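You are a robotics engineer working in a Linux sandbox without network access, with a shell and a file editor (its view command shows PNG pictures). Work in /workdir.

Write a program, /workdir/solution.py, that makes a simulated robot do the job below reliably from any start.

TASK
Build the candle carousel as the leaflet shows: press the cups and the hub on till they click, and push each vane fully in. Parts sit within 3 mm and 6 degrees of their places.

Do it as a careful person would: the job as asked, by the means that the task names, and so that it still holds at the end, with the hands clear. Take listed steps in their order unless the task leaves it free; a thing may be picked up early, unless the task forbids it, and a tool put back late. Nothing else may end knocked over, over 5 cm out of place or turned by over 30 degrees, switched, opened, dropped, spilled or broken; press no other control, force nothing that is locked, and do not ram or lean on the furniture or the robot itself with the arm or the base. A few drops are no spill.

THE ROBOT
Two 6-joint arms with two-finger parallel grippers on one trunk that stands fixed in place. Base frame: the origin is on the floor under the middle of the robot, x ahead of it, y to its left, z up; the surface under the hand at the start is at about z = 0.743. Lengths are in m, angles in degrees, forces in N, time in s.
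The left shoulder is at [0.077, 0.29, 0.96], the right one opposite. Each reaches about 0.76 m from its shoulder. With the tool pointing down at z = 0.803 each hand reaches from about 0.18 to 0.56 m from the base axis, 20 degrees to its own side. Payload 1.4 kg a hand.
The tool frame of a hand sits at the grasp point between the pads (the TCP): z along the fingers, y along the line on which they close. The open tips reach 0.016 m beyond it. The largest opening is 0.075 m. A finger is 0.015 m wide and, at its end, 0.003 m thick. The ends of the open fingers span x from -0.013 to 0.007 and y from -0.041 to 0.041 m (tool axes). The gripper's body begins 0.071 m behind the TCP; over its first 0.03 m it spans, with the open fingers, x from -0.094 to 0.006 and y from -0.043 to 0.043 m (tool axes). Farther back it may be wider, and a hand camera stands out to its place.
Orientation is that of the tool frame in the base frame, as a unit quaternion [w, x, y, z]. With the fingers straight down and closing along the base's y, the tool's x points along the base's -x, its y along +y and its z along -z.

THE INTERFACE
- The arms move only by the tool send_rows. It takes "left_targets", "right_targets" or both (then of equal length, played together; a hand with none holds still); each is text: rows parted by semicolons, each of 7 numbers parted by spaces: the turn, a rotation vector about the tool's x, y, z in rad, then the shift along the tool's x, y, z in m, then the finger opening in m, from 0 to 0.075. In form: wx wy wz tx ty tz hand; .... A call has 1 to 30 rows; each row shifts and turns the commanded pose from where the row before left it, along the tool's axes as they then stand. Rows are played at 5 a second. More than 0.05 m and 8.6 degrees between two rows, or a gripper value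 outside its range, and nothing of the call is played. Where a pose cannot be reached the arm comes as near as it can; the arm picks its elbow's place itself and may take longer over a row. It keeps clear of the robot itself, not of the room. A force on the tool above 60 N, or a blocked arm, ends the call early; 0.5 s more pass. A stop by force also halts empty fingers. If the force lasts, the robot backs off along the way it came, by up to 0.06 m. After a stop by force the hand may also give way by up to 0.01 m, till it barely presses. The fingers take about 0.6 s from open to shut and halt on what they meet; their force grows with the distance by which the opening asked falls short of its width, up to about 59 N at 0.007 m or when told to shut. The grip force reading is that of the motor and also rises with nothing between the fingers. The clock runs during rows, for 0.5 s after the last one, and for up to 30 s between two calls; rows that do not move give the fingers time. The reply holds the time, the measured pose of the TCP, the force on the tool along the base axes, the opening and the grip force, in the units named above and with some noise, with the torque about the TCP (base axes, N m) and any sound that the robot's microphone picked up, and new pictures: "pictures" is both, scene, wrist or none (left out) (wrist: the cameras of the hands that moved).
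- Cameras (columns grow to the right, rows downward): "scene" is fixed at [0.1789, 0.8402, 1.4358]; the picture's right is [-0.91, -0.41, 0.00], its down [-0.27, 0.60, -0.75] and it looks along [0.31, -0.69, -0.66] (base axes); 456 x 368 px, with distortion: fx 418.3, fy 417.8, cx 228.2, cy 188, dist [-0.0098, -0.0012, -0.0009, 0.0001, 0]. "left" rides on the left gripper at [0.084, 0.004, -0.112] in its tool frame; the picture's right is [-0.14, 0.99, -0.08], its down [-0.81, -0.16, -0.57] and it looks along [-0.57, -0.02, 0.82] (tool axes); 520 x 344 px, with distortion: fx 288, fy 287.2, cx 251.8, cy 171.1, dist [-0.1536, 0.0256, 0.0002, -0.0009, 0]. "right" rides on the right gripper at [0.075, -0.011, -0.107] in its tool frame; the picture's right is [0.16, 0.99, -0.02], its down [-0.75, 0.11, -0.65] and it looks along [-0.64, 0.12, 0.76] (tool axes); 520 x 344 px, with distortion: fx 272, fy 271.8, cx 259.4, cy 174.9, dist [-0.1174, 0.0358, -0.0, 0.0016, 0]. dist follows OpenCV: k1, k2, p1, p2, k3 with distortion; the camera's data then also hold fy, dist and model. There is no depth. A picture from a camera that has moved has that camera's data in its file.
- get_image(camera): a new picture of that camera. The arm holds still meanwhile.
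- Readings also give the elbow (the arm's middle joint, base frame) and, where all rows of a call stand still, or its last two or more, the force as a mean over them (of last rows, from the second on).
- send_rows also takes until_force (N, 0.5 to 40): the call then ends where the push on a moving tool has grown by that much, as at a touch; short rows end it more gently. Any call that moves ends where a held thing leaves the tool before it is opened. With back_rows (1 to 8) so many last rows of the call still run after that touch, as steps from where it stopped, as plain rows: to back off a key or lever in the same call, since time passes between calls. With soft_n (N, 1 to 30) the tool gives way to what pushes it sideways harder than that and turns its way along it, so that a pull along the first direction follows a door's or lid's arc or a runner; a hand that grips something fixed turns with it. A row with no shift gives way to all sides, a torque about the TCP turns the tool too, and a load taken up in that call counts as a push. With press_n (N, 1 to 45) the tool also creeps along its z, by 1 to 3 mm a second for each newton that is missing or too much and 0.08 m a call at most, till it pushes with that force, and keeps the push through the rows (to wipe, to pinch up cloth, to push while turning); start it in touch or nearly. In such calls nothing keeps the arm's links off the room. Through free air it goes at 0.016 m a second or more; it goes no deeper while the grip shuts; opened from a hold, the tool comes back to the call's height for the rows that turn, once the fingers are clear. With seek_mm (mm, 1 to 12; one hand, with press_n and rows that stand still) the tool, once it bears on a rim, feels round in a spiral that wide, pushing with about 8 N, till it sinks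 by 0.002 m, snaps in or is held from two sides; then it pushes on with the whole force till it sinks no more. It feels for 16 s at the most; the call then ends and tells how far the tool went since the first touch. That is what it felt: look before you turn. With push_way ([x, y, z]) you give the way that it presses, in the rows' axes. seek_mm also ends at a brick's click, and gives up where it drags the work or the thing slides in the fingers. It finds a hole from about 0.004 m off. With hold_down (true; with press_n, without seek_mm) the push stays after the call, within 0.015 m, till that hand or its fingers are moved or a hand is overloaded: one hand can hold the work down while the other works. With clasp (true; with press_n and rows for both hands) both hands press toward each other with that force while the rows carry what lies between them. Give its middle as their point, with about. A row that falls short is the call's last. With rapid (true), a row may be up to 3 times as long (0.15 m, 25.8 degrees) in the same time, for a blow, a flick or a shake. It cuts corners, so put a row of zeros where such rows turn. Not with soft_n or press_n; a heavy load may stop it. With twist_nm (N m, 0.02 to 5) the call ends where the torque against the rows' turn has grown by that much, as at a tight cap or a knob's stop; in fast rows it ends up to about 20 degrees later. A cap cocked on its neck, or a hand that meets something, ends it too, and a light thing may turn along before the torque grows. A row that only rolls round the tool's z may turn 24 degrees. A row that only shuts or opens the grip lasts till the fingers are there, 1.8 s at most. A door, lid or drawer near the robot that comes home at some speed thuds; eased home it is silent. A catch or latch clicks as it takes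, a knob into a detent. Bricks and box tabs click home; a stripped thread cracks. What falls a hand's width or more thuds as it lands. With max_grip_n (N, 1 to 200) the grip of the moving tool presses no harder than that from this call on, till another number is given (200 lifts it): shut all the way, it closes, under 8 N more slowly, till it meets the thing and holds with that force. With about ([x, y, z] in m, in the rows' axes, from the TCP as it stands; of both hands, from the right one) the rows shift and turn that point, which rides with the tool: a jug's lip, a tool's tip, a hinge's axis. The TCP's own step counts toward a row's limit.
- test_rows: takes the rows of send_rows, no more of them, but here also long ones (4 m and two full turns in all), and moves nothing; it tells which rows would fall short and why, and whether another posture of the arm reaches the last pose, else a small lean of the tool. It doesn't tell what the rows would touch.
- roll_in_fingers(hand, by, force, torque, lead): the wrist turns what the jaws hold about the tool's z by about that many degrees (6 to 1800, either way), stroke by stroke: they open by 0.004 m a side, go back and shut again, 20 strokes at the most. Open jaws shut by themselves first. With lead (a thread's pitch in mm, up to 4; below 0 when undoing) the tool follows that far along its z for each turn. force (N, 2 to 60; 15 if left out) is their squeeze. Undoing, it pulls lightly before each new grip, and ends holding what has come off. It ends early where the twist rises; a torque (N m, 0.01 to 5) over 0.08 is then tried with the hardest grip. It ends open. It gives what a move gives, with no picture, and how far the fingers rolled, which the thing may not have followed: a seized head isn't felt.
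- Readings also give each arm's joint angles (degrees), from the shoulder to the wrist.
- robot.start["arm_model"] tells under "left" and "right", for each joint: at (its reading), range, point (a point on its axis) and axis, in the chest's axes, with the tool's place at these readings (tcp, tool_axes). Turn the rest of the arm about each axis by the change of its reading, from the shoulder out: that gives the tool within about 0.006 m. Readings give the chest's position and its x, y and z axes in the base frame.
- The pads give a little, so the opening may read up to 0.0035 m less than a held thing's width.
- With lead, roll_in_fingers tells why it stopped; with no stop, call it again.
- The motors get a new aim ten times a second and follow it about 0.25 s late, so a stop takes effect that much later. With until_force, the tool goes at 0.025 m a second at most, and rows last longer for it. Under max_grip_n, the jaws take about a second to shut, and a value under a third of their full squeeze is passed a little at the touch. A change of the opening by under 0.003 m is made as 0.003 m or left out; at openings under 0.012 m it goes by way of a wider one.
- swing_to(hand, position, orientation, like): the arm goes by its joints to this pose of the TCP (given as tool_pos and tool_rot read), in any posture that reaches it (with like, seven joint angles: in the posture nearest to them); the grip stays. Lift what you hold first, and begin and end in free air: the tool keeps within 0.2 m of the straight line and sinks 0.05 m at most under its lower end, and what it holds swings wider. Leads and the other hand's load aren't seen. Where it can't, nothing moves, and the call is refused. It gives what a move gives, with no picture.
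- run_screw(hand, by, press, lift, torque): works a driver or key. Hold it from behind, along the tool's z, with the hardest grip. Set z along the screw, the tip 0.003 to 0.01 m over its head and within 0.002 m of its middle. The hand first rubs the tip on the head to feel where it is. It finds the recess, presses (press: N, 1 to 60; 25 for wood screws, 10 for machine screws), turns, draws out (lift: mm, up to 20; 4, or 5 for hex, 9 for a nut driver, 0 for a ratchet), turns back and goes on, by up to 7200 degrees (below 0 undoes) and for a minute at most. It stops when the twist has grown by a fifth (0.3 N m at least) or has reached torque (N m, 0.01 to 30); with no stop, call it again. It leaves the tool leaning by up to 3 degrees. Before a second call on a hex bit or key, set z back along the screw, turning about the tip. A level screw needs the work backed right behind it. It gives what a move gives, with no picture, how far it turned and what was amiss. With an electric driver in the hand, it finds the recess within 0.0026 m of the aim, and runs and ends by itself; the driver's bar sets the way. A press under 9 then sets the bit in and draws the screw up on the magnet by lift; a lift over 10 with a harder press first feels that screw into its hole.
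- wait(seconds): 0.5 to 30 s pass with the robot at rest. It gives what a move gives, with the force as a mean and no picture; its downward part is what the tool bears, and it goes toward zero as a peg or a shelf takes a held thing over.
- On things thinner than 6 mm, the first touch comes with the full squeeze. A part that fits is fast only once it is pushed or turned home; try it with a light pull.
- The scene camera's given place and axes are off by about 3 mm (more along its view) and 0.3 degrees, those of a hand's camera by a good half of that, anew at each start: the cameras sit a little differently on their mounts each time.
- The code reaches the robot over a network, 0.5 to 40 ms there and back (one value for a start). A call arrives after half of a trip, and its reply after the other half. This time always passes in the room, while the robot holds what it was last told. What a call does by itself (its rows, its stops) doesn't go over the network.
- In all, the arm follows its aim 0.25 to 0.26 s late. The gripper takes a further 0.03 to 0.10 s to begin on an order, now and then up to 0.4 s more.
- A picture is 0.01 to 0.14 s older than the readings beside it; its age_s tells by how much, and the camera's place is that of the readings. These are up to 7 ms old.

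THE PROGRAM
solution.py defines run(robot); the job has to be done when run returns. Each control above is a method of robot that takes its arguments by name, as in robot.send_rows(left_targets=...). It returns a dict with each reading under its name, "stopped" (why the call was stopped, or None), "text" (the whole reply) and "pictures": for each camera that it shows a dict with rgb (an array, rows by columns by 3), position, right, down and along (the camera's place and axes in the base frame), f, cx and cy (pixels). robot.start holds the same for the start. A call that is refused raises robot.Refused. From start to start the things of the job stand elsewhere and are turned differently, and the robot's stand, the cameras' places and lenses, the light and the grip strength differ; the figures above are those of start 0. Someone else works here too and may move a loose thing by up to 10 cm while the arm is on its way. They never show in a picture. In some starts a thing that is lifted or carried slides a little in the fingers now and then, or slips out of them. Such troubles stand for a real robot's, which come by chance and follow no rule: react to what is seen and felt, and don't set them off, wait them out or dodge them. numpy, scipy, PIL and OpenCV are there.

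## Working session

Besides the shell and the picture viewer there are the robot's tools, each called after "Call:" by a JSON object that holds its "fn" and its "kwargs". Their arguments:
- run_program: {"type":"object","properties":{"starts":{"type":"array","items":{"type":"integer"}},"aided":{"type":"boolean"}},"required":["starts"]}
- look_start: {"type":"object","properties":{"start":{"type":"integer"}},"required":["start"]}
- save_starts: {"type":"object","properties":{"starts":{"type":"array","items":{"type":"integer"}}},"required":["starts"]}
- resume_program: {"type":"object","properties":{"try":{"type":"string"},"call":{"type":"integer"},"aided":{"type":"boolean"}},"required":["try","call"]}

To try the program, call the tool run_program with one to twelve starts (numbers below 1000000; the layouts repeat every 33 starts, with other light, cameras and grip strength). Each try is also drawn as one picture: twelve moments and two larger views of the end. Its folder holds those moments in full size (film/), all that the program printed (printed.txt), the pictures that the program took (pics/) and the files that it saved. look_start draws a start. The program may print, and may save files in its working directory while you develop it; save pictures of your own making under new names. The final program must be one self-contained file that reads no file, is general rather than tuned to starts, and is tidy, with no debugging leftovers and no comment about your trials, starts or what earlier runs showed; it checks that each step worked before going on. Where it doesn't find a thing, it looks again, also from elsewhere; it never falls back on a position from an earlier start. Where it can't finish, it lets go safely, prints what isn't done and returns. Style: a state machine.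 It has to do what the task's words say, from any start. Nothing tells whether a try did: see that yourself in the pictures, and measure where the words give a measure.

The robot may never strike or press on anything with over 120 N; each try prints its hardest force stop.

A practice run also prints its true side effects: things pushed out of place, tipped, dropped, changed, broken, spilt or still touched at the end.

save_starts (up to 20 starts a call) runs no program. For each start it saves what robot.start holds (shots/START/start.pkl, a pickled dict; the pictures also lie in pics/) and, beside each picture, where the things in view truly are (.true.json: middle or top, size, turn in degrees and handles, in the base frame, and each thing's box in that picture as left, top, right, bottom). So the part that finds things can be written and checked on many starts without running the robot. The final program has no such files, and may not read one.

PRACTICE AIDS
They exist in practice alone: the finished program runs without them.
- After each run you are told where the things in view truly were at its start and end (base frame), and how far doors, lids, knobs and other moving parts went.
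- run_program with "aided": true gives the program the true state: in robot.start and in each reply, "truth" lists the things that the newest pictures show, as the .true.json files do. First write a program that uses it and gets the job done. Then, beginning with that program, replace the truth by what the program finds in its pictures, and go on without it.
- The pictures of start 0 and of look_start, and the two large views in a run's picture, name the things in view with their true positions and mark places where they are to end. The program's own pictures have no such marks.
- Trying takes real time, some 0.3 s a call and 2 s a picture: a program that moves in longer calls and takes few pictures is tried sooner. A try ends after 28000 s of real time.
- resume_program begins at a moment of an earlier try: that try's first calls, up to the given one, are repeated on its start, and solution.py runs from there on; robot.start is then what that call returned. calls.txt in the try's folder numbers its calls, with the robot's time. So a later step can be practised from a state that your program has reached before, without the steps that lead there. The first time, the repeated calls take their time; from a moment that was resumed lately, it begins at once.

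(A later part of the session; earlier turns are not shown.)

```bash
cd /workdir; cp -r src tmp/src_073; cat dev/x13.py; cat src/h_jobs.py
```

```text
def run(robot):
    b = Builder(robot); B = b.bench; P = b.planner
    far = lambda: [p for p in B.loose('fir', 'candle') if min(length((p.place - shoulder(s))[:2]) for s in SIDES) > 0.7 or p.fallen]
    B.undone = lambda: {p.kind: 1 for p in far()}
    P.options = lambda kind, parts: [(1, lambda: cheapest(P.fetch(far(), B.nearest_arms(far()[0].place)[0])))]
    b.audit = b.finish; b.run()


# ---------------------------------------------------------------------------
# Choosing the next job. Costs are rough measures of risk; 1 is about one more grip.
# ---------------------------------------------------------------------------

Job = namedtuple("Job", "manner arm part grip goal")
Prod = namedtuple("Prod", "arm vane start stroke")


class Grip(namedtuple("Grip", "tool width cost squeeze room sink swivels", defaults=[FULL_SQUEEZE, 18 * MM, 0.0, True])):
    """A way to hold a part. The tool's pose is in the part's frame; from there it may sink onto the support."""

    @property
    def opening(self):
        return self.width + self.room


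# For each round part: the fingertips' height and reach past the axis, the width there (all in mm), a cost, and the
# squeeze. Tapered parts shoot out of a hard grip.
GRIP_PLACES = {
    "foot": [(32, 6, 5.4, 0, FULL_SQUEEZE)],
    "cup": [(18.5, 2, 23, 0, FULL_SQUEEZE)],
    "candle": [(26, 7, 18, 0, FULL_SQUEEZE), (48, 3, 18, 0.6, FULL_SQUEEZE)],
    "spindle": [(130, 8, 18, 0, FULL_SQUEEZE)],
    "fir": [(9, 3, 29, 0, FULL_SQUEEZE), (24.5, 5, 24.2, 3.2, TAPER_SQUEEZE), (38, 5, 17, 4.5, TAPER_SQUEEZE)],
    "hub": [(31.5, 3, 22, 0, FULL_SQUEEZE)],
}
PITCHES = np.array([-55, -40, -25, 5, 13, 21, 29, 37, 45, 52, 57, 61, 64, 67, 70]) * DEG
# The height and the width at which a fallen part is taken from any side.
WAISTS = {"cup": (13.7, 36), "candle": (42, 18), "spindle": (110, 18), "fir": (16, 29), "hub": (39, 22)}
SPINS = turn(EZ, np.arange(24) * 15 * DEG)
SHUT_TIPS = np.concatenate([HAND_PIECES[0].skin(MM) * (1, way, 1) for way in (1, -1)])
FINGER_FACES = [((-9, 0, 7), (-24, 0, 19)), ((6.6, 0, 7), (24, 0, -1)), ((-1, 4, 7), (0, 24, 4)), ((-1, -4, 7), (0, -24, 4))]
BACK = pose(-45 * MM * EZ)
HOVER = 32 * MM
HOOK_ROOM = 4.5 * MM
FIRM_PUSH = 46
NEVER = 99.0
REGRIP = 2.5


def vane_grips(scale, yaw, along=86, width=43.5, most_lean=32):
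    """Grips across a vane, by default where it is widest, the hand looking toward the heading yaw."""
    return [Grip(hand_pose(np.array((along * scale, 0, 3 + 3 * abs(lean))) * MM, yaw, lean) @ pose(np.array((-2.5 - 4 * lean, 0, -16)) * MM),
                 width * scale * MM, 4 * (lean - 8 * DEG) ** 2 - 0.03 * width, room=9 * MM, sink=8 * MM)
            for lean in np.arange(-16, most_lean + 1, 8) * DEG]


def body_grips(kind, scale):
    return [Grip(hand_pose(EZ * (height * scale + past * np.cos(pitch) + 4 * abs(np.sin(pitch))) * MM, 0, pitch)
                 @ pose((-3 * MM, 0, (past - 16) * MM)), width * scale * MM, cost + abs(pitch - 30 * DEG) / (100 * DEG), squeeze)
            for height, past, width, cost, squeeze in GRIP_PLACES[kind] for pitch in PITCHES]


def grips_of(kind, scale):
    """The grips with which a part can be fitted. A cup tips under a hard push unless both fingertips stand flat on its dish."""
    if kind == "vane":
        return vane_grips(scale, np.pi)
    if kind == "cup":
        return [Grip(hand_pose((14 * scale + 2) * MM * EZ, 0, lean) @ pose(np.array((-2.5 - 20 * lean, 0, -16)) * MM),
                     23 * scale * MM, (lean / (5 * DEG)) ** 2, FULL_SQUEEZE, 7 * MM, 8 * MM, False) for lean in np.array([0, 3, 5]) * DEG]
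    return body_grips(kind, scale)


def spare_grips(part):
    """Further grips, for moving a part that stands or lies awkwardly."""
    if part.kind == "vane":
        return vane_grips(part.scale, 0) + [grip for yaw in (0, np.pi) for grip in vane_grips(part.scale, yaw, 12, 16, 48)]
    height, width = np.multiply(WAISTS[part.kind], part.scale * MM)
    return body_grips(part.kind, part.scale) * (part.kind == "cup") + [
        Grip(hand_pose(height * EZ, 0, pitch) @ pose((-2 * MM, 0, -12 * MM)), width, REGRIP, room=12 * MM)
        for pitch in np.arange(-180, 180, 8) * DEG if part.fallen and abs(abs(pitch) - tilt_of(part.pose)) < 55 * DEG]


def hooks_of(vane, pull):
    """The ways to set the fingertips behind a vane's long edge, each with the pose into which it turns the vane.

    Both tips side by side set that edge square to the pull; shut and sideways they reach farther.
    """
    side, hooks = -np.sign(vane.pose[:3, 1] @ pull), []
    edge = pose(np.array((74, 19.4 * side, 0)) * vane.scale * MM, EZ * side * 102.3 * DEG)
    square = pose((vane.pose @ edge)[:3, 3], EZ * heading(-pull))
    for pitch, roll in itertools.product(np.arange(20, 61, 5) * DEG, (0, -90 * DEG, 90 * DEG)):
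        tool = hand_pose((0, 14 * MM * side, -6 * MM), 0, pitch, roll) @ pose(-FINGER_TIP[0] + 4.5 * MM * EX * bool(roll))
        points = carry(tool, SHUT_TIPS)
        tool = square @ nudged(tool, (HOOK_ROOM - points[abs(points[:, 2]) < 2 * MM, 0].min()) * EX)
        hooks.append((Grip(inverse(vane.pose) @ tool, 0.0, pitch + abs(roll), room=24 * MM * (not roll)),
                      vane.pose if roll else square @ inverse(edge)))
    return hooks


def prods_of(vane, looseness):
    """Poses that set a face of the shut fingers before the outer end of a fitted vane, their costs, and the stroke that pushes it in.

    A drooping vane jams unless its end is lifted on the way.
    """
    seat, run_up = vane.seat, min(creep_of(vane) + 2 * looseness, 14 * MM) + 8 * MM
    way = 0.5 * EZ - seat.outward
    start = pose(carry(seat.pose, 0.1 * vane.scale * EX) - 3 * MM * EZ - run_up * way, EZ * heading(seat.outward))
    (rolls, leans, yaws), tools = combinations(range(-90, 91, 15), (4, -12), (0, 20, -20)) * DEG, []
    for point, normal in FINGER_FACES:
        face, across = pose(np.multiply(point, MM)), unit(np.cross(EZ, normal))
        face[:3, :3] = np.c_[-unit(np.array(normal)), across, unit(np.cross(across, normal))]
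        tools.append(start @ turn(EZ, yaws) @ turn(EY, leans) @ turn(EX, -rolls) @ inverse(face))
    costs = (rolls + 0.2) ** 2 + 0.7 * (yaws != 0) + 0.9 * (leans < 0)
    return np.concatenate(tools), np.tile(costs, len(tools)), (run_up + 7 * MM) * way


def clear_of_each_other(prods):
    (centres, radii), (others, sizes) = (prod.arm.balls_at(prod.arm.calibration.posture(prod.start)[0]) for prod in prods)
    return (length(centres[:, None] - others) - radii[:, None] - sizes).min() > ARM_GAP + 35 * MM


def fewest_touches(vanes, touches, looseness):
    """The cheapest sequence of touches, each a cost and one or two prods, that serves the vanes as far as they can be reached.

    Each touch shakes the vanes that were served before it, so the loosest vane comes last.
    """
    if not vanes:
        return 0, []
    last = max(vanes, key=looseness)
    cost, rest = fewest_touches([vane for vane in vanes if vane is not last], touches, looseness)
    choices = [(cost + 25, rest)]
    for extra, prods in touches:
        others = [vane for vane in vanes if all(vane is not prod.vane for prod in prods)]
        if last not in others and len(others) + len(prods) == len(vanes):
            cost, rest = fewest_touches(others, touches, looseness)
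            choices.append((cost + extra + 3 + 2 * max(map(looseness, others), default=0) / MM, rest + [prods]))
    return min(choices, key=lambda choice: choice[0])


def easiest(space, tools, costs, way_out, to_see=None, pressing=False, limit=NEVER):
    """Of tool poses to work in, come to and leave again: the cost and the number of the best."""
    arm = space.arm
    postures, margins = zip(*(arm.calibration.posture(poses) for poses in (tools, tools @ BACK, pose(way_out) @ tools)))
    postures, margin = np.array(postures), np.min(margins, 0)
    costs = costs + (postures[0, :, 4:] ** 2) @ (0.5, 0.1) + np.clip(1 - margin / (10 * DEG), 0, 1) + NEVER * (margin < 1.5 * DEG)
    if pressing:
        costs = costs + (np.maximum(FIRM_PUSH - arm.lasting_push(postures[0]), 0) / 12) ** 2
    least, best = NEVER, 0
    for number in np.argsort(costs):
        if costs[number] >= min(least, limit):
            break
        gap = space.gaps(postures[:, number], 10 * MM).min()
        cost = costs[number] + (10 * MM - gap) / (4 * MM) + NEVER * (gap < 2 * MM)
        if cost < least and to_see is not None:
            cost += space.hidden(to_see, tools[number])
        if pressing and cost < least:
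            posture = postures[0, number]
            cost += 3 * (not space.allows(posture - arm.calibration.values[0] + np.outer((10, 22, 34, FIRM_PUSH), arm.bend(posture))))
        if cost < least:
            least, best = cost, number
    return least, best


def spins_of(kind):
    return SPINS[:1] if kind == "vane" else SPINS


def seating(space, seat, grips, limit=NEVER):
    """The best of the grips for bringing a part onto a seat: cost, grip, and the part's turn on the seat."""
    grips, spins = [grip for grip in grips if grip.cost < NEVER] or grips, spins_of(seat.kind)
    tools = np.concatenate([nudged(seat.pose, 3 * MM * EZ * (not seat.base)) @ spins @ grip.tool for grip in grips])
    shut = ROOT_SKIN[ROOT_SKIN[:, 2] < -20 * MM] + EY * min(grip.width for grip in grips) / 2
    space.load(max(grip.opening for grip in grips)).add(np.r_[shut, shut * (1, -1, 1)])
    cost, number = easiest(space, tools, np.repeat([grip.cost for grip in grips], len(spins)), seat.outward * (seat.depth + HOVER),
                           seat.entrance, bool(seat.base) and FITTINGS[seat.kind].clicks, limit)
    return cost, grips[number // len(spins)], spins[number % len(spins)]


def cheapest(options):
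    cost, choice = min(options, key=lambda option: option[0], default=(NEVER, None))
    return choice if cost < NEVER else None


class Planner:
    def __init__(self, bench):
        self.bench, self.site, self.whim = bench, None, 0.0

    def varied(self, grips):
        """After setbacks the costs are shaken, so that the same thing is not tried again and again."""
        return [grip._replace(cost=grip.cost + self.whim * self.bench.random.random()) for grip in grips]

    def pickings(self, arm, part, at=None, without=(), spare=()):
        """Each grip, turned round the part as suits the arm best, with the cost of taking the part that way."""
        space, spins, found = self.bench.space(arm, [part, *without], True), spins_of(part.kind), []
        at = part.pose if at is None else at
        for grip in self.varied([*grips_of(part.kind, part.scale), *spare]):
            tools, slips = at @ spins @ grip.tool, grip.squeeze == TAPER_SQUEEZE and (tilt_of(at) > 20 * DEG or self.whim > 0.5)
            cost, number = easiest(space.load(grip.opening), tools, grip.cost + 2 * abs(tools[:, 2, 1]) + NEVER * slips, 20 * MM * EZ)
            found.append(grip._replace(tool=spins[number] @ grip.tool, cost=cost))
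        return found

    def choose_site(self):
        """Where the foot should stand: near both arms, clear of the vanes, with few parts in its way there."""
        bench, foot = self.bench, self.bench.foot
        small = bench.loose("cup", "candle", "spindle", "fir", "hub")
        sites = np.r_[[foot.place[:2]], grid((0.36, -0.25), (0.7, 0.2), 0.01)]
        paths = np.linspace(foot.place[:2], sites, 12)
        fixed = cKDTree(bench.points([*foot.family(), *small])[:, :2]).query(paths)[0]
        costs = NEVER * ((bench.inside(sites) < 0.07) | (fixed.min(0) < min(0.125 * bench.scale, fixed[0, 0] - MM)))
        costs += 0.7 * (length(sites - sites[0]) > 0) + length(sites - sites[0])
        costs += sum(self.obstructs(part, paths) for part in small)
        reaches = np.array([length(sites - shoulder(side)[:2]) for side in SIDES])
        costs += (np.maximum(reaches.min(0) - 0.45, 0) / 0.03) ** 2 + ((np.maximum(reaches - 0.52, 0) / 0.06) ** 2).sum(0)
        for vane in bench.loose("vane"):
            costs += (np.maximum(0.3 - length(sites - vane.middle()[:2]), 0) / 0.04) ** 2
        return sites[costs.argmin()]

    def obstructs(self, part, paths):
        """For each path of the foot, whether it comes closer to the part than is safe."""
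        gaps = cKDTree(part.skin()[::4, :2]).query(paths)[0] - 0.112 * self.bench.scale
        return gaps.min(0) < np.minimum(10 * MM, gaps[0] - MM)

    def spots(self, part, near):
        """Free places on the table for a part, with costs; those at a handy distance from the given arms are cheap."""
        bench = self.bench
        places, skin = grid((0.26, -0.5), (0.66, 0.5), 0.01), SKINS[part.kind] - SKINS[part.kind].mean(0)
        radius = length(skin[:, :2 + part.fallen]).max() * part.scale
        room = cKDTree(bench.points([part])[::3, :2]).query(places)[0] - radius
        lane = np.linspace(bench.foot.place[:2], bench.foot.place[:2] if self.site is None else self.site, 12)
        room = np.minimum(room, cKDTree(lane).query(places)[0] - 0.125 * bench.scale - radius)
        costs = np.maximum(0.06 - room, 0) / 0.03 + NEVER * ((room < 0.015) | (bench.inside(places) < min(radius, 0.04)))
        costs += sum((abs(length(places - shoulder(arm.side)[:2]) - 0.42) / 0.12) ** 2 for arm in near)
        for _ in range(8):
            place = places[costs.argmin()]
            if costs.min() < NEVER:
                yield costs.min(), np.array([*place, bench.table])
            costs = costs + NEVER * (length(places - place) < 0.05)

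    def berths(self, part, arm, taker):
        """Seats on the table, with costs. A fallen part that cannot be stood up is laid crosswise before the taker, each time elsewhere."""
        tilts = [tilt for tilt in RESTING_TILTS[part.kind] if tilt * DEG < tilt_of(part.pose) + 25 * DEG or part is arm.held]
        for (cost, place), (stage, tilt) in itertools.product(self.spots(part, {arm, taker}), enumerate(tilts)):
            for yaw in (100, 140, 180, 220, 260) if part.kind == "vane" else (100, 260) if tilt else (0,):
                at = pose(place, EZ * (taker.bearing(place) + yaw * DEG)) @ resting_pose(part.kind, tilt * DEG, part.scale)
                yield cost + REGRIP * stage * (2 + 2 * part.shifts * self.bench.random.random()), Seat(part.kind, None, at)

    def way_down(self, arm, grips):
        """A berth for the part in the hand, and its turn there. If the hand has no room over the table, it lets go a little above."""
        space = self.bench.space(arm)
        for drop in (0, 4 * MM, 9 * MM):
            berths = [(extra, Seat(berth.kind, None, nudged(berth.pose, drop * EZ))) for extra, berth in self.berths(arm.held, arm, arm)]
            ways = [(extra, berth, *seating(space, berth, grips)) for extra, berth in berths]
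            way = cheapest((extra + cost, (berth, spin)) for extra, berth, cost, _, spin in ways if drop or tilt_of(berth.pose) < DEG)
            if way:
                return way
        return None

    def shift(self, part, taker=None):
        """Jobs, with costs, that put the part on a free spot, which the taker reaches if there is one."""
        least = NEVER
        for arm in self.bench.arms:
            grips, space = self.pickings(arm, part, spare=spare_grips(part)), self.bench.space(arm, [part], True)
            for extra, berth in self.berths(part, arm, taker or arm) if min(grip.cost for grip in grips) < NEVER else ():
                cost, grip, _ = seating(space, berth, grips, least - extra)
                if cost + extra < least:
                    spare = spare_grips(part) if tilt_of(berth.pose) > DEG else ()
                    again = min(grip.cost for grip in self.pickings(taker or arm, part, berth.pose, spare=spare))
                    if again < (NEVER if spare else REGRIP - 1):
                        least = min(least, cost + extra + max(again, 0))
                        yield cost + extra + max(again, 0), Job("carry", arm, part, grip, berth)

    def unblock(self, part):
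        """Jobs that take away a neighbour which keeps the hands from the part."""
        for other in self.bench.loose("cup", "candle", "spindle", "fir", "hub"):
            if other is not part and length(other.place - part.place) < 0.25:
                if min(grip.cost for arm in self.bench.arms for grip in self.pickings(arm, part, without=[other])) < NEVER:
                    yield from self.shift(other)

    def slide(self, part, goal, manner="slide", grips=None, arms=None):
        """Jobs that move the part to the goal without lifting it."""
        path, spins = line(part.pose, goal, 0.03), spins_of(part.kind)
        for arm in arms or self.bench.arms:
            start, way = (self.bench.space(arm, without, True) for without in ([part], part.family()))
            for grip in self.varied(grips or grips_of(part.kind, part.scale)):
                tools = path[:, None] @ spins @ grip.tool
                postures, margins = (np.array(column) for column in zip(*map(arm.calibration.posture, tools)))
                costs = grip.cost + postures[-1, :, 4:] ** 2 @ (0.5, 0.1) + NEVER * (margins.min(0) < 3 * DEG)
                costs += NEVER * ~arm.reaches(tools[-1] @ BACK)
                for number in np.flatnonzero(costs < NEVER):
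                    costs[number] += NEVER * (way.load(grip.opening).gaps(postures[1:, number], 6 * MM).min() < 4 * MM)
                cost, number = easiest(start.load(grip.opening), tools[0], costs, 0 * EZ)
                yield cost, Job(manner, arm, part, grip._replace(tool=spins[number] @ grip.tool), goal)

    def spin(self, part, angle):
        """Jobs that turn the part by the angle, or by as much of it as one grip can."""
        angle /= np.ceil(abs(angle) / (91 * DEG))
        for share in (1, 0.5):
            for cost, job in self.slide(part, part.pose @ turn(EZ, share * angle), "twirl" if part.seat else "slide"):
                yield cost / share + 1 / share, job

    def rake(self, vane, arm):
        """Jobs that draw a vane to where the arm can take it, along the rails if it lies on them."""
        frame, first, last = self.bench.rails
        pull, farthest = unit((shoulder(arm.side) - vane.middle()) * (1, 1, 0)), 0.1
        if vane.place[2] > self.bench.table + 0.6 * RAIL_HEIGHT:
            toward = np.sign(pull @ frame[:3, 1])
            pull, farthest = toward * frame[:3, 1], toward * ((last if toward > 0 else first) - carry(inverse(frame), vane.place)[1])
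        others = cKDTree(np.concatenate([part.skin()[::3] for part in self.bench.parts if part is not vane]))
        hooks = [(hook, left) for hook, left in hooks_of(vane, pull) if arm.reaches(vane.pose @ hook.tool)]
        for distance in np.arange(0.005, farthest + 0.012, 0.01) if abs(vane.pose[:3, 1] @ pull) > 0.7 else ():
            stroke, again = distance * pull, {}
            for hook, left in hooks:
                end = nudged(left, stroke)
                if (hook.room or 0.02 < distance < 0.06) and others.query(carry(end, SKINS["vane"][::5] * vane.scale))[0].min() > 8 * MM:
                    if hook.room not in again:
                        again[hook.room] = min(REGRIP + 0.5, *(grip.cost for grip in self.pickings(arm, vane, end)))
                    for cost, job in self.slide(vane, nudged(vane.pose, stroke), "rake", [hook], [arm]):
                        yield cost + 2 * again[hook.room] - 2 * distance, job._replace(goal=(stroke, end))

    def topple(self, fir):
        """Jobs that lay a fir down toward the nearer arm, its top caught between the fingers, so that its waist comes into reach."""
        arm = self.bench.nearest_arms(fir.place)[0]
        stroke = ring(arm.bearing(fir.place), -25 * MM)
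        end = pose(fir.place + 2.6 * stroke, EZ * heading(stroke)) @ resting_pose("fir", RESTING_TILTS["fir"][1] * DEG, fir.scale)
        hooks = [Grip(hand_pose(64 * fir.scale * MM * EZ, 0, pitch) @ pose((-7 * MM, 0, -8 * MM)), 0.0, 20.0, room=9 * MM, sink=15 * MM)
                 for pitch in np.arange(58, 75, 2) * DEG]
        for cost, job in self.slide(fir, nudged(fir.pose, stroke - 12 * MM * EZ), "rake", hooks, [arm]):
            yield cost, job._replace(goal=(stroke, end))

    def touches(self, vanes):
        """The ways to push one of the vanes in with one hand, or two of them against each other with both hands, with costs."""
        singles = []
        for arm in self.bench.arms:
            space = self.bench.space(arm, (), True).load(0)
            for vane in vanes:
                tools, costs, stroke = prods_of(vane, self.bench.looseness(vane))
                costs = costs + self.whim * self.bench.random.random(len(costs)) + NEVER * ~arm.reaches(pose(stroke) @ tools)
                cost, number = easiest(space, tools, costs, 0 * EZ)
                singles += [(cost, Prod(arm, vane, tools[number], stroke))] if cost < NEVER else []
        return [(cost, [prod]) for cost, prod in singles] + [
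            (cost + more + 0.5 * one.vane.seat.outward @ two.vane.seat.outward + 4 * self.whim, [one, two])
            for (cost, one), (more, two) in itertools.combinations(singles, 2)
            if one.arm is not two.arm and one.vane.seat.outward @ two.vane.seat.outward < 0 and clear_of_each_other([one, two])]

    def prod(self, vanes):
        """The job that pushes these vanes home, or else one that turns them into better reach."""
        hub, least, best = vanes[0].seat.base, np.inf, None
        start, risk = hub.pose, REGRIP + 30 * (max(map(creep_of, hub.riders())) > 9 * MM)
        for angle in np.array([0, 15, -15, 30, -30, 60, -60, 90]) * DEG:
            effort = bool(angle) * risk + abs(angle)
            if effort + 1.5 * len(vanes) < least:
                hub.pose = start @ turn(EZ, angle)
                cost, touches = fewest_touches(vanes, self.touches(vanes), self.bench.looseness)
                hub.pose = start
                if touches and effort + cost < least:
                    job = cheapest(self.spin(hub, angle)) if angle else Job("prod", None, hub, None, touches)
                    least, best = (effort + cost, job) if job else (least, best)
        return best

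    def fetch(self, parts, arm):
        """Jobs that bring one of the parts to where the arm can take it well."""
        jobs = [option for part in parts for option in self.shift(part, arm)]
        jobs += [option for part in parts if part.kind == "vane" for option in self.rake(part, arm)]
        if not cheapest(jobs):
            jobs += [option for part in parts for option in self.unblock(part)]
            jobs += [option for part in parts if part.kind == "fir" and not part.fallen for option in self.topple(part)]
        return jobs

    def best_turn(self, table, seats, arm, grips, limit):
        """The cost of seating a part with one of the grips, if below the limit, and the turn that the table needs first."""
        start, least, best = table.pose, NEVER, 0
        step = 360 if FITTINGS[seats[0].kind].count == 1 else 90 if table is self.bench.foot else 15
        for angle in np.outer(np.arange(0, 181, step), (DEG, -DEG)).ravel()[1:]:
            effort = bool(angle) + abs(angle) / (180 * DEG)
            if effort + min(grip.cost for grip in grips) < min(least, limit) - 0.2:
                table.pose = start @ turn(EZ, angle)
                space = self.bench.space(arm, (), True)
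                cost = effort + min(seating(space, seat, grips, min(least, limit) - effort)[0] for seat in seats)
                if cost < min(least, limit) - 0.2:
                    least, best = cost, angle
        table.pose = start
        return least, best

    def options(self, kind, parts):
        """Costs of the ways to fit one of these parts, each with a function that gives its first job."""
        bench, seats, found, pickings = self.bench, self.bench.free_seats(kind), [], {}
        table = bench.foot if kind == "candle" else seats[0].base
        for arm in bench.arms:
            space, pickings[arm] = bench.space(arm, (), True), [self.pickings(arm, part) for part in parts]
            for (part, grips), seat in itertools.product(zip(parts, pickings[arm]), seats):
                cost, grip, _ = seating(space, seat, grips)
                found.append((cost, lambda job=Job("carry", arm, part, grip, seat): job))
        for arm in bench.arms:
            grips = [min(alike, key=lambda grip: grip.cost) for alike in zip(*pickings[arm])]
            cost, angle = self.best_turn(table, seats, arm, grips, min(cost for cost, _ in found))
            job = cheapest(self.spin(table, angle)) if angle else None
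            found += [(cost, lambda job=job: job)] if job else []
        regrip, limit = REGRIP * (1 + min(part.shifts for part in parts)), min(cost for cost, _ in found)
        handy = [grip._replace(cost=max(grip.cost, 0) + regrip) for grip in grips_of(kind, bench.scale)]
        return found + [(self.best_turn(table, seats, arm, handy, limit)[0], lambda arm=arm: cheapest(self.fetch(parts, arm)))
                        for arm in bench.arms]

    def next_job(self, kind):
        bench, foot = self.bench, self.bench.foot
        if self.site is None:
            self.site = self.choose_site()
        if bench.loose("spindle") and length(self.site - foot.place[:2]) > 15 * MM:
            lane = np.linspace(foot.place[:2], self.site, 12)
            blocking = [part for part in bench.loose("cup", "candle", "spindle", "fir", "hub") if self.obstructs(part, lane)]
            moves = [option for part in blocking for option in self.shift(part)]
            # On its way the foot is turned, so that a gap between the candles will face the nearer arm.
            toward = min((shoulder(side)[:2] - self.site for side in SIDES), key=length)
            angle = wrap(heading(toward) - heading(foot.pose[:3, 0]) - 45 * DEG, 90 * DEG)
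            goal = nudged(foot.pose, [*(self.site - foot.place[:2]), 0], EZ * angle)
            job = cheapest(moves if blocking else self.slide(foot, goal))
            if job:
                return job
        self.site = foot.place[:2]
        groups = [bench.loose(kind)]
        if kind == "vane":
            # The row beside the carousel goes first, before fitted vanes hang over it.
            gaps = [abs((vane.middle() - foot.place) @ bench.rails[0][:3, 0]) for vane in groups[0]]
            groups.insert(0, [vane for vane, gap in zip(groups[0], gaps) if gap < min(gaps) + 0.06])
        plans = (plan for parts in groups for cost, plan in sorted(self.options(kind, parts), key=lambda option: option[0]) if cost < NEVER)
        return next(filter(None, (plan() for plan in plans)), None)
```

```bash
cd /workdir; sed -n 1,280p src/i_task.py
```

```text
# ---------------------------------------------------------------------------
# The state machine. Each state is a method that returns the next state.
# ---------------------------------------------------------------------------

PATIENCE = 10
MOST_JOBS = 110
MOST_TOURS = 4
MOST_PRODS = 24
LIGHT_PUSH = 1.5


class Builder:
    def __init__(self, robot):
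        self.bench = Bench(robot)
        self.planner = Planner(self.bench)
        self.job, self.arm, self.part = None, None, None
        self.seat, self.spin, self.watched, self.caught = None, None, [], False
        self.setbacks, self.jobs, self.misses, self.tours, self.prods = 0, 0, 0, 0, 0
        self.slack, self.proud = [], []

    def run(self):
        state = self.survey
        while state:
            try:
                state = state()
            except Setback as setback:
                print(f"Setback in '{state.__name__}': {setback}")
                self.setbacks += 1
                state = None if state == self.finish else self.recover if self.setbacks < PATIENCE + 3 else self.finish
        undone = [f"{count} x {kind} not fitted" for kind, count in self.bench.undone().items()]
        undone += [f"a {part.kind} is not fully home" for part in self.proud]
        print(f"Not done: {', '.join(undone)}." if undone else "The carousel is built.")

    def go_on(self):
        return self.carry if self.arm and self.arm.held else self.choose

    # Looking and choosing

    def survey(self):
        bench = self.bench
        self.tours += 1
        if self.tours > MOST_TOURS:
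            self.setbacks, bench.unseen_height = max(self.setbacks, PATIENCE), 0.0
            return self.go_on()
        overview = Overview(bench.tour(8 * DEG * (self.tours > 1)))
        if bench.foot:
            bench.find_foot(overview)
        else:
            bench.get_bearings(overview)
        if not bench.foot or bench.foot in bench.astray():
            return self.survey
        for kind, fitting in FITTINGS.items():
            while len(bench.all(kind)) < fitting.count and bench.trace(kind, overview):
                pass
        bench.unseen_height = 0.0
        return self.go_on()

    def search(self):
        """Find a part that is not where it was, with the hands kept above it wherever it may be."""
        bench, part, views = self.bench, self.bench.astray()[0], []
        place = np.array([*part.middle()[:2], bench.table])
        bench.unseen_height = np.ptp(np.concatenate([member.skin() for member in part.family()])[:, 2])
        if part is bench.foot:
            self.planner.site = None
        else:
            bench.parts.remove(part)
        for arm in bench.arms:
            bench.rise(arm, max(bench.table + bench.unseen_height + 0.05 - arm.tool[2, 3], 0))
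        for arm in bench.nearest_arms(place):
            views += bench.look_around(arm, place, 0.3, (60, 60, 60))
            overview = Overview(views, place[:2] - 0.25, place[:2] + 0.25)
            bench.miss(part)
            if bench.find_foot(overview) if part is bench.foot else bench.trace(part.kind, overview):
                bench.unseen_height = 0.0
                return self.search if bench.astray() else self.go_on()
        return self.survey

    def choose(self):
        bench = self.bench
        kind = bench.next_kind()
        self.jobs += 1
        if self.jobs > MOST_JOBS or self.setbacks >= PATIENCE:
            return self.finish
        if bench.astray():
            return self.search
        if not kind and not self.slack:
            return self.audit
        self.planner.whim, bench.daring = min(0.3 * self.setbacks + 0.04 * self.prods, 1.0), 0.0
        self.job = self.planner.prod(self.slack) if self.slack else None
        if not self.job and not bench.loose(kind):
            return self.survey if kind else self.finish
        self.job = self.job or bench.dare(self.planner.next_job, kind)
        if not self.job:
            bench.miss(bench.loose(kind)[0])
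            raise Setback(f"no way to fit a {kind}")
        self.arm, self.part = self.job.arm, self.job.part
        self.seat, self.misses, self.watched = self.job.goal if self.job.manner == "carry" else None, 0, []
        return self.prod if self.job.manner == "prod" else self.approach

    # Taking and moving a part

    def approach(self):
        bench, arm, part, grip = self.bench, self.arm, self.part, self.job.grip
        bench.rest(arm.other)
        arm.spread()
        views = bench.look_at(arm, (part.pose @ grip.tool)[:3, 3], distance=0.22) if not part.seat else []
        bench.confirm(part, views, 4)
        arm.opening = grip.opening
        bench.move(arm, part.pose @ grip.tool @ BACK)
        views.append(bench.look(arm))
        bench.track(part, views)
        arm.glide(part.pose @ grip.tool @ between(np.eye(4), BACK, 0.4))
        views.append(arm.look())
        bench.confirm(part, views, 2)
        if arm.settle(part.pose @ grip.tool) > 7 * MM and self.job.manner == "carry":
            raise Setback(f"the hand does not get to the {part.kind}")
        if grip.sink:
            arm.glide(nudged(part.pose @ grip.tool, -grip.sink * EZ), 2 * MM)
        return {"rake": self.rake, "twirl": self.twirl}.get(self.job.manner, self.grasp)

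    def grasp(self):
        self.arm.shut(self.job.grip.squeeze)
        self.take()
        return self.lift if self.job.manner == "carry" else self.slide

    def take(self):
        """Make sure that the fingers have closed on the part."""
        arm, part = self.arm, self.part
        if not -5.5 * MM < arm.width - self.job.grip.width < 4 * MM or self.empty():
            self.bench.miss(part)
            raise Setback(f"the fingers closed to {arm.width / MM:.0f} mm, which does not suit the {part.kind}")
        arm.held, arm.hold = part, inverse(arm.tool) @ part.pose

    def empty(self):
        return self.arm.width < 0.3 * self.job.grip.width

    def slide(self):
        """Move the foot just clear of the table, since the fingers slip round its needle while it drags."""
        arm, height = self.arm, self.arm.tool[2, 3]
        path = arm.calibration.posture(pose(6 * MM * EZ) @ line(self.part.pose, self.job.goal, 6 * MM) @ inverse(arm.hold))[0]
        for pull in np.outer(range(1, 10), EZ):
            arm.follow(path[[0, 0]], pull)
            if arm.tool[2, 3] > height + 3.5 * MM:
                break
        arm.follow(path, pull)
        arm.follow(path[[-1, -1]], pull / 2)
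        arm.settle(self.job.goal @ inverse(arm.hold), 2 * MM, 3)
        self.leave_at([*self.part.place[:2], self.job.goal[2, 3]])
        return self.release

    def twirl(self):
        """Turn the spindle by a light and brief grip, since fitted vanes creep outward while it is touched."""
        arm = self.arm
        arm.shut(LIGHT_SQUEEZE, 1)
        self.take()
        arm.follow(arm.calibration.posture(line(self.part.pose, self.job.goal, 20 * MM)[1:] @ inverse(arm.hold))[0])
        self.leave_at(self.job.goal[:3, 3])
        return self.release

    def leave_at(self, place):
        """A part that was slid or twirled has turned with the hand, but does not keep the hand's lean."""
        self.arm.held, self.part.pose = None, pose(place, EZ * heading(self.part.pose[:3, 0]))

    def rake(self):
        """Draw a part nearer, pressing down so that the slanting fingers do not ride up over it."""
        arm, (stroke, end) = self.arm, self.job.goal
        path = line(arm.tool, nudged(arm.tool, stroke + (HOOK_ROOM + 8 * MM) * unit(stroke)), 5 * MM)[1:]
        arm.follow(arm.calibration.posture(path)[0], LIGHT_PUSH * (np.tan(tilt_of(arm.tool)) if self.part.kind == "vane" else -0.7) * EZ)
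        self.part.pose = end
        return self.release

    def prod(self):
        """Push vanes home. Any touch turns the fan a little and shakes the other vanes outward, so the touches are few and brief."""
        bench, hub, planned = self.bench, self.part, self.part.pose
        self.prods += 1
        for prods in self.job.goal:
            bench.rest(prods[0].arm.other)
            for arm, _, start, _ in prods:
                arm.shut(FULL_SQUEEZE, 1)
                bench.move(arm, start @ BACK)
            views, leads = bench.showing(hub, [prod.arm.look() for prod in prods]), []
            if views and fit({hub: freedoms((1, 1, 1), (0, 0, 3))}, views, bench.besides(hub))[0] < 0.3:
                return self.audit
            for arm, vane, start, stroke in prods:
                start = nudged(start, carry(hub.pose @ inverse(planned) @ start, PINCH) - carry(start, PINCH))
                arm.settle(start, 2 * MM)
                leads.append(arm.leads(arm.calibration.posture(pose([stroke, stroke, stroke + 15 * MM * vane.seat.outward]) @ start)[0]))
            prods[0].arm.drive(*leads)
            for arm, vane, _, _ in prods:
                vane.pose = vane.seat.pose
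                self.slack.remove(vane)
                self.withdraw(arm)
        return self.choose if self.slack else self.audit

    def lift(self):
        self.arm.glide(nudged(self.arm.tool, 20 * MM * EZ), 6 * MM)
        self.bench.rise(self.arm, 0.07)
        return self.carry

    def check_hold(self, views):
        """See how the part sits in the fingers; it may have slid or turned between the pads."""
        arm, part, swivels = self.arm, self.part, self.job.grip.swivels
        if self.empty():
            raise Setback(f"the {part.kind} has left the fingers")
        pinch, trials = arm.tool @ pose(PINCH), []
        depths = np.arange(0, max(part.skin()[:, 2].max() - pinch[2, 3], MM), 18 * MM)[:3]
        slips = [(0, np.eye(4), 2)] + [(0.04 + 2.2 * depth, pose(-depth * EZ), 6) for depth in depths]
        slips += [(0.08, pinch @ turn(EY, angle * DEG) @ inverse(pinch), 6) for angle in (-14, 14, -28, 28) if swivels]
        for cost, slip, doubt in slips:
            trial = Part(part.kind, slip @ part.pose, part.scale)
            ways = freedoms((doubt, 1.5, doubt), np.multiply((1.5, doubt, 1.5), swivels), axes=arm.tool[:3, :3])
            trials.append((cost - fit({trial: ways}, views, self.bench.besides(part))[0], trial))
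        part.pose = cheapest(trials).pose
        arm.hold = inverse(arm.tool) @ part.pose

    def carry(self):
        bench, arm, part = self.bench, self.arm, self.part
        self.check_hold([bench.look(arm)])
        bench.rest(arm.other)
        grips = [self.job.grip._replace(tool=inverse(arm.hold), cost=0)]
        cost, _, self.spin = seating(bench.space(arm), self.seat, grips)
        if cost >= NEVER or self.misses > 3 or self.setbacks >= PATIENCE:
            way = bench.dare(self.planner.way_down, arm, grips)
            if not way:
                raise Setback(f"no place for the {part.kind}")
            self.seat, self.spin = way
            self.setbacks += 1
        else:
            bench.check()
        bench.move(arm, self.over_seat(self.seat.depth + HOVER))
        return self.sight if self.seat.base else self.set_down

    def set_down(self):
        self.check_hold([self.arm.look()])
        self.arm.settle(self.over_seat(10 * MM), 2 * MM)
        self.arm.glide(self.over_seat(-3 * MM), 2 * MM)
        return self.release

    # Fitting it

    def over_seat(self, out):
        """The tool's pose with the part this far out of its seat."""
        return nudged(self.seat.pose @ self.spin, out * self.seat.outward) @ inverse(self.arm.hold)

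    def way_left(self):
        """How far the part is out of its seat. Under a push the arm gives more than its motors tell."""
        return self.seat.way_left(self.part) + GIVE * self.arm.pushing

    def sight(self):
        bench, arm, base = self.bench, self.arm, self.seat.base
        views = [bench.look(arm)]
        bench.check()
        self.caught, arm.claims = False, [arm.calibration.posture(self.over_seat(0))[0]]
        try:
            watching = bench.look_at(arm.other, self.seat.entrance, views + self.watched[-1:], 0.17, 25 * DEG, [self.seat.outward])
        finally:
            arm.claims = []
        self.watched += watching
        views += watching
        self.check_hold(views)
        if self.part.kind in ("candle", "fir"):
            fit({bench.foot: freedoms((3, 3, 1), (0, 0, 2))}, views, bench.besides(bench.foot), 1.5 * MM)
        if base.kind == "hub" or self.part.kind == "fir":
            follow_turn(base, views, bench.besides(base))
        if fit({base: freedoms((3, 3, 2), (0, 0, 2))}, views, bench.besides(base), 1.5 * MM)[0] < 0.3:
            bench.miss(base)
        bench.check()
        return self.align

    def measure(self, base_doubt, doubt):
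        """Fit the part and its base to the pictures of both hands. Tells how well the part shows."""
        arm, part, base = self.arm, self.part, self.seat.base
        views = [arm.look()] + ([arm.other.look()] if self.watched else [])
        ways = {base: freedoms((base_doubt, base_doubt, 1), (0, 0, 0.3 if base.kind == "foot" else base_doubt)),
                part: freedoms([doubt] * 3, [doubt * self.job.grip.swivels] * 3)}
        scores = fit(ways, views, self.bench.parts + self.bench.arms, 1.5 * MM)
        arm.hold = inverse(arm.tool) @ part.pose if arm.held else arm.hold
        return scores[1]
```

```bash
cd /workdir; sed -n 281,525p src/i_task.py
```

```text
    def align(self):
        """Bring the part close over the mouth of its seat. Each fit starts from the same hold, so that errors do not add up."""
        arm, part, seat, hold = self.arm, self.part, self.seat, self.arm.hold
        for clearance in (12, 5, 4, 4):
            arm.settle(self.over_seat(seat.depth + clearance * MM), (0.6 + 0.1 * clearance) * MM, 3)
            expected, part.pose = part.place - seat.mouth, arm.tool @ hold
            if self.measure(1.5, 1.5) < 0.35:
                raise Setback(f"the {part.kind} does not show over its seat")
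            if clearance < 10 and length(part.place - seat.mouth - expected) < 1.2 * MM:
                break
        arm.settle(self.over_seat(seat.depth + 3 * MM), 0.6 * MM)
        if self.way_left() > seat.depth + 15 * MM:
            self.bench.miss(seat.base)
        self.bench.check()
        arm.sounds = ""
        return self.insert

    def sway(self):
        """How far the part follows when it is drawn from side to side under a light push."""
        aside, places = ring(self.arm.bearing(self.part.place) + 90 * DEG), []
        for shifts in ((3, 6, 8), (5, 2, -1, -4, -6, -8), (0, 0)):
            self.arm.rub(self.over_seat(self.seat.depth), -LIGHT_PUSH * EZ, np.outer(shifts, aside * MM))
            places.append(self.part.place @ aside)
        return places[0] - places[1]

    def rub(self):
        shifts = strokes(5 * MM, 20, 0) if self.part.kind == "vane" else strokes(8.5 * MM, 50, 0.15)
        self.arm.rub(self.over_seat(self.way_left()), -LIGHT_PUSH * self.seat.outward, shifts @ self.seat.axes)

    def has_caught(self):
        """A cup hardly sinks before it clicks, but its stud keeps it from swaying. The hub gives way to a vane that has not gone in."""
        if self.part.kind == "cup":
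            return self.sway() < 9 * MM
        if self.part.kind == "vane":
            self.measure(3, 0.5)
        return self.way_left() < self.seat.depth - 4 * MM

    def insert(self):
        """Bring the part into the mouth of its seat, rubbing it about if it comes to stand on the rim."""
        for rubbing in (False, True):
            if rubbing:
                self.rub()
            self.arm.glide(self.over_seat(max(self.seat.depth - (8 + 3 * rubbing) * MM, -2 * MM * rubbing)), 1.5 * MM)
            self.caught = self.has_caught()
            if self.caught:
                return self.slide_in if self.part.kind == "vane" else self.lower
        return self.back_out

    def slide_in(self):
        self.arm.glide(self.over_seat(-3 * MM), 2 * MM)
        self.measure(3, 0.5)
        if self.way_left() > 5 * MM:
            self.rub()
            self.measure(3, 0.5)
        if self.way_left() > 10 * MM:
            return self.back_out
        self.arm.glide(self.over_seat(self.way_left() + MM), 1.5 * MM)
        return self.release

    def lower(self):
        arm, part = self.arm, self.part
        part.pose = nudged(part.pose, (self.seat.mouth - part.place) * (1, 1, 0))
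        arm.hold = inverse(arm.tool) @ part.pose
        out = self.way_left()
        while out > 0 and self.way_left() < out + 3 * MM:
            out = max(out - 6 * MM, 0)
            arm.glide(self.over_seat(out), 2 * MM)
        return self.press

    def is_home(self):
        if FITTINGS[self.part.kind].clicks:
            return "snap" in self.arm.sounds or "click" in self.arm.sounds
        return self.way_left() < 3.4 * MM

    def work_in(self, force):
        """Push on the part, and rock it if that is not enough. Tells how far it went."""
        arm, before = self.arm, self.way_left()
        steady = min(force, arm.lasting_push(arm.posture))
        surge = np.interp(range(10), (3, 5, 6, 8), (steady, force, force, steady))
        for forces, rocking in (([steady] * 3, 0), (surge, np.clip(0.025 * force, 0.15, 0.3 + 0.2 * min(self.misses, 2))), ([steady] * 2, 0)):
            arm.push(self.over_seat(max(self.way_left(), 0)), forces, rocking)
            if self.is_home() and not rocking:
                break
        return before - self.way_left()

    def press(self):
        if FITTINGS[self.part.kind].clicks:
            self.watched = []
            self.bench.rest(self.arm.other)
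        for force in (5, 12, 20, 28, 35, 42, 48, 54) if FITTINGS[self.part.kind].clicks else (4, 7, 12, 18):
            while self.work_in(force) > 4 * MM and not self.is_home():
                pass
            if self.is_home():
                self.arm.ease()
                return self.release
        self.arm.ease()
        return self.back_out

    def base_clings(self, rise):
        """Whether a light base has come along with the part that was raised off it."""
        base = self.seat.base
        trial, views = Part(base.kind, base.pose, base.scale), [self.arm.look()]
        for doubt in (0.4 * rise / MM, 1.5):
            share = fit({trial: freedoms((3, 3, doubt), (doubt / 3, doubt / 3, 1))}, views, self.bench.besides(base))[0]
        return share > 0.4 and (trial.seats[base.seats.index(self.seat)].mouth - self.seat.mouth)[2] > rise / 2

    def back_out(self):
        """Draw the part out for a new try, unless it sits on its pin and only has to be pressed again."""
        arm, seat, clicks = self.arm, self.seat, FITTINGS[self.seat.kind].clicks
        if clicks and self.caught and self.is_home():
            return self.press
        print(f"The {self.part.kind} did not go home; trying again.")
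        self.misses += 1
        if clicks and self.caught and self.misses % 3 and self.has_caught():
            return self.press
        if clicks and self.way_left() < seat.depth + 3 * MM:
            self.measure(5, 0.5)
            start = arm.tool
            arm.glide(nudged(start, (seat.depth + 7 * MM) * EZ), 1.5 * MM)
            self.caught = self.base_clings(arm.tool[2, 3] - start[2, 3])
            if self.caught:
                arm.glide(start, 1.5 * MM)
                return self.lower if self.misses < PATIENCE else self.finish
        self.caught = False
        arm.glide(nudged(arm.tool, (seat.depth + HOVER - self.way_left()) * seat.outward), 2 * MM)
        return self.sight if self.misses < 4 else self.carry

    def release(self):
        self.let_go(self.arm)
        if self.seat and self.seat.base:
            return self.inspect
        return self.audit if self.part.kind == "hub" and self.part.riders() else self.review

    def let_go(self, arm):
        arm.held = None
        if arm.opening == 0 and arm.width > 2 * MM:
            arm.fingers(arm.width + min(self.job.grip.room + MM, 14 * MM))
        self.withdraw(arm)

    def withdraw(self, arm):
        for share in (1, 0.6, 0.3):
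            away = arm.tool @ between(np.eye(4), BACK, share)
            if arm.reaches(away, 0):
                arm.glide(away, 6 * MM)
                return

    # Checking

    def review(self):
        """See where a part has come to stand that was set down, slid or turned."""
        bench, arm, part = self.bench, self.arm, self.part
        if self.seat:
            part.pose, part.shifts = self.seat.pose @ self.spin, part.shifts + 1
        views = [arm.look()]
        arm.spread()
        views += bench.look_at(arm, part.middle(), views, 0.22, 35 * DEG)
        follow_turn(part, views, bench.parts)
        bench.confirm(part, views, 4)
        return self.choose

    def inspect(self):
        """See whether the part has stayed in its seat with the fingers off it."""
        bench, part, seat = self.bench, self.part, self.seat
        if part.kind != "vane":
            part.pose = seat.pose @ self.spin
        if self.measure(2.5, 2.5) < 0.3 and not FITTINGS[part.kind].clicks:
            bench.confirm(part, bench.look_around(self.arm, part.middle(), 0.2, (50, 35)), 3)
        elif self.way_left() > 4 * MM and part.kind in ("candle", "spindle", "fir"):
            if self.misses < 4:
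                return self.regrip
            self.proud.append(part)
        part.seat, seat.part, part.pose = seat, part, seat.pose @ self.spin
        self.setbacks, self.tours, self.prods = 0, 1, 0
        print(f"A {part.kind} is fitted.")
        return self.audit if part.kind == "vane" else self.roll_call if bench.next_kind() == "hub" else self.choose

    def regrip(self):
        arm = self.arm
        arm.settle(self.part.pose @ inverse(arm.hold))
        arm.shut(self.job.grip.squeeze)
        arm.held = self.part
        return self.back_out

    def audit(self):
        """Look the fan over. Vanes that are close to falling out are pushed back at once, and at the end all are pushed home."""
        bench, hub = self.bench, self.bench.all("hub")[0]
        bench.measure_fan(hub)
        vanes, touches_ahead = hub.riders(), 1 if bench.undone() else 2
        self.proud = [part for part in self.proud if part.kind != "vane"] + [vane for vane in vanes if creep_of(vane) > 3 * MM]
        self.slack = [vane for vane in vanes if creep_of(vane) > max(10 * MM - touches_ahead * bench.looseness(vane), 5 * MM)]
        if self.prods >= (3 if bench.undone() else MOST_PRODS):
            self.slack = []
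        elif not bench.undone() and not self.slack and max(map(creep_of, vanes)) > min(2.2 + 0.07 * self.prods, 2.9) * MM:
            self.slack = vanes
        bench.check()
        return self.choose if bench.undone() or self.slack else self.roll_call

    def roll_call(self):
        """Make sure that the candles and firs still stand in their seats, before the fan is built over them and after."""
        bench, foot = self.bench, self.bench.foot
        views = [view for arm in bench.arms for view in bench.look_around(arm, foot.place + 0.06 * EZ, 0.3, (35, 35))]
        hubs = [(hub, hub.pose) for hub in bench.all("hub")]
        fit({foot: freedoms((8, 8, 1), (0, 0, 4))}, views, bench.besides(foot))
        follow_turn(bench.all("spindle")[0], views, bench.parts)
        for hub, at in hubs:
            hub.pose = at
        for part in bench.all("candle") + bench.all("fir"):
            trial, showing = Part(part.kind, part.pose, part.scale), bench.showing(part, views)
            if showing and fit({trial: freedoms((3, 3, 1), (1, 1, 1))}, showing, bench.besides(part))[0] < 0.3:
                bench.unseat(part)
        bench.check()
        return self.choose if bench.undone() else self.finish

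    # Setbacks and the end

    def recover(self):
        bench, arm = self.bench, self.arm
        for each in bench.arms:
            each.relax()
        if arm and arm.held and self.empty():
            bench.miss(arm.held)
            arm.held = None
        if arm and arm.held and self.seat:
            if self.seat.base and length(self.part.place - self.seat.mouth) < self.seat.depth + 15 * MM:
                return self.back_out
            self.misses += 1
            bench.rise(arm, HOVER)
        elif arm:
            self.arm = None
            self.let_go(arm)
        return self.survey if not bench.foot else self.search if bench.astray() else self.go_on()

    def finish(self):
        for arm in self.bench.arms:
            if arm.held:
                arm.relax()
                self.bench.rise(arm, min(self.bench.table + 7 * MM - arm.held.skin()[:, 2].min(), 0))
                self.let_go(arm)
        for arm in self.bench.arms:
            self.bench.rest(arm)


def run(robot):
    Builder(robot).run()
```

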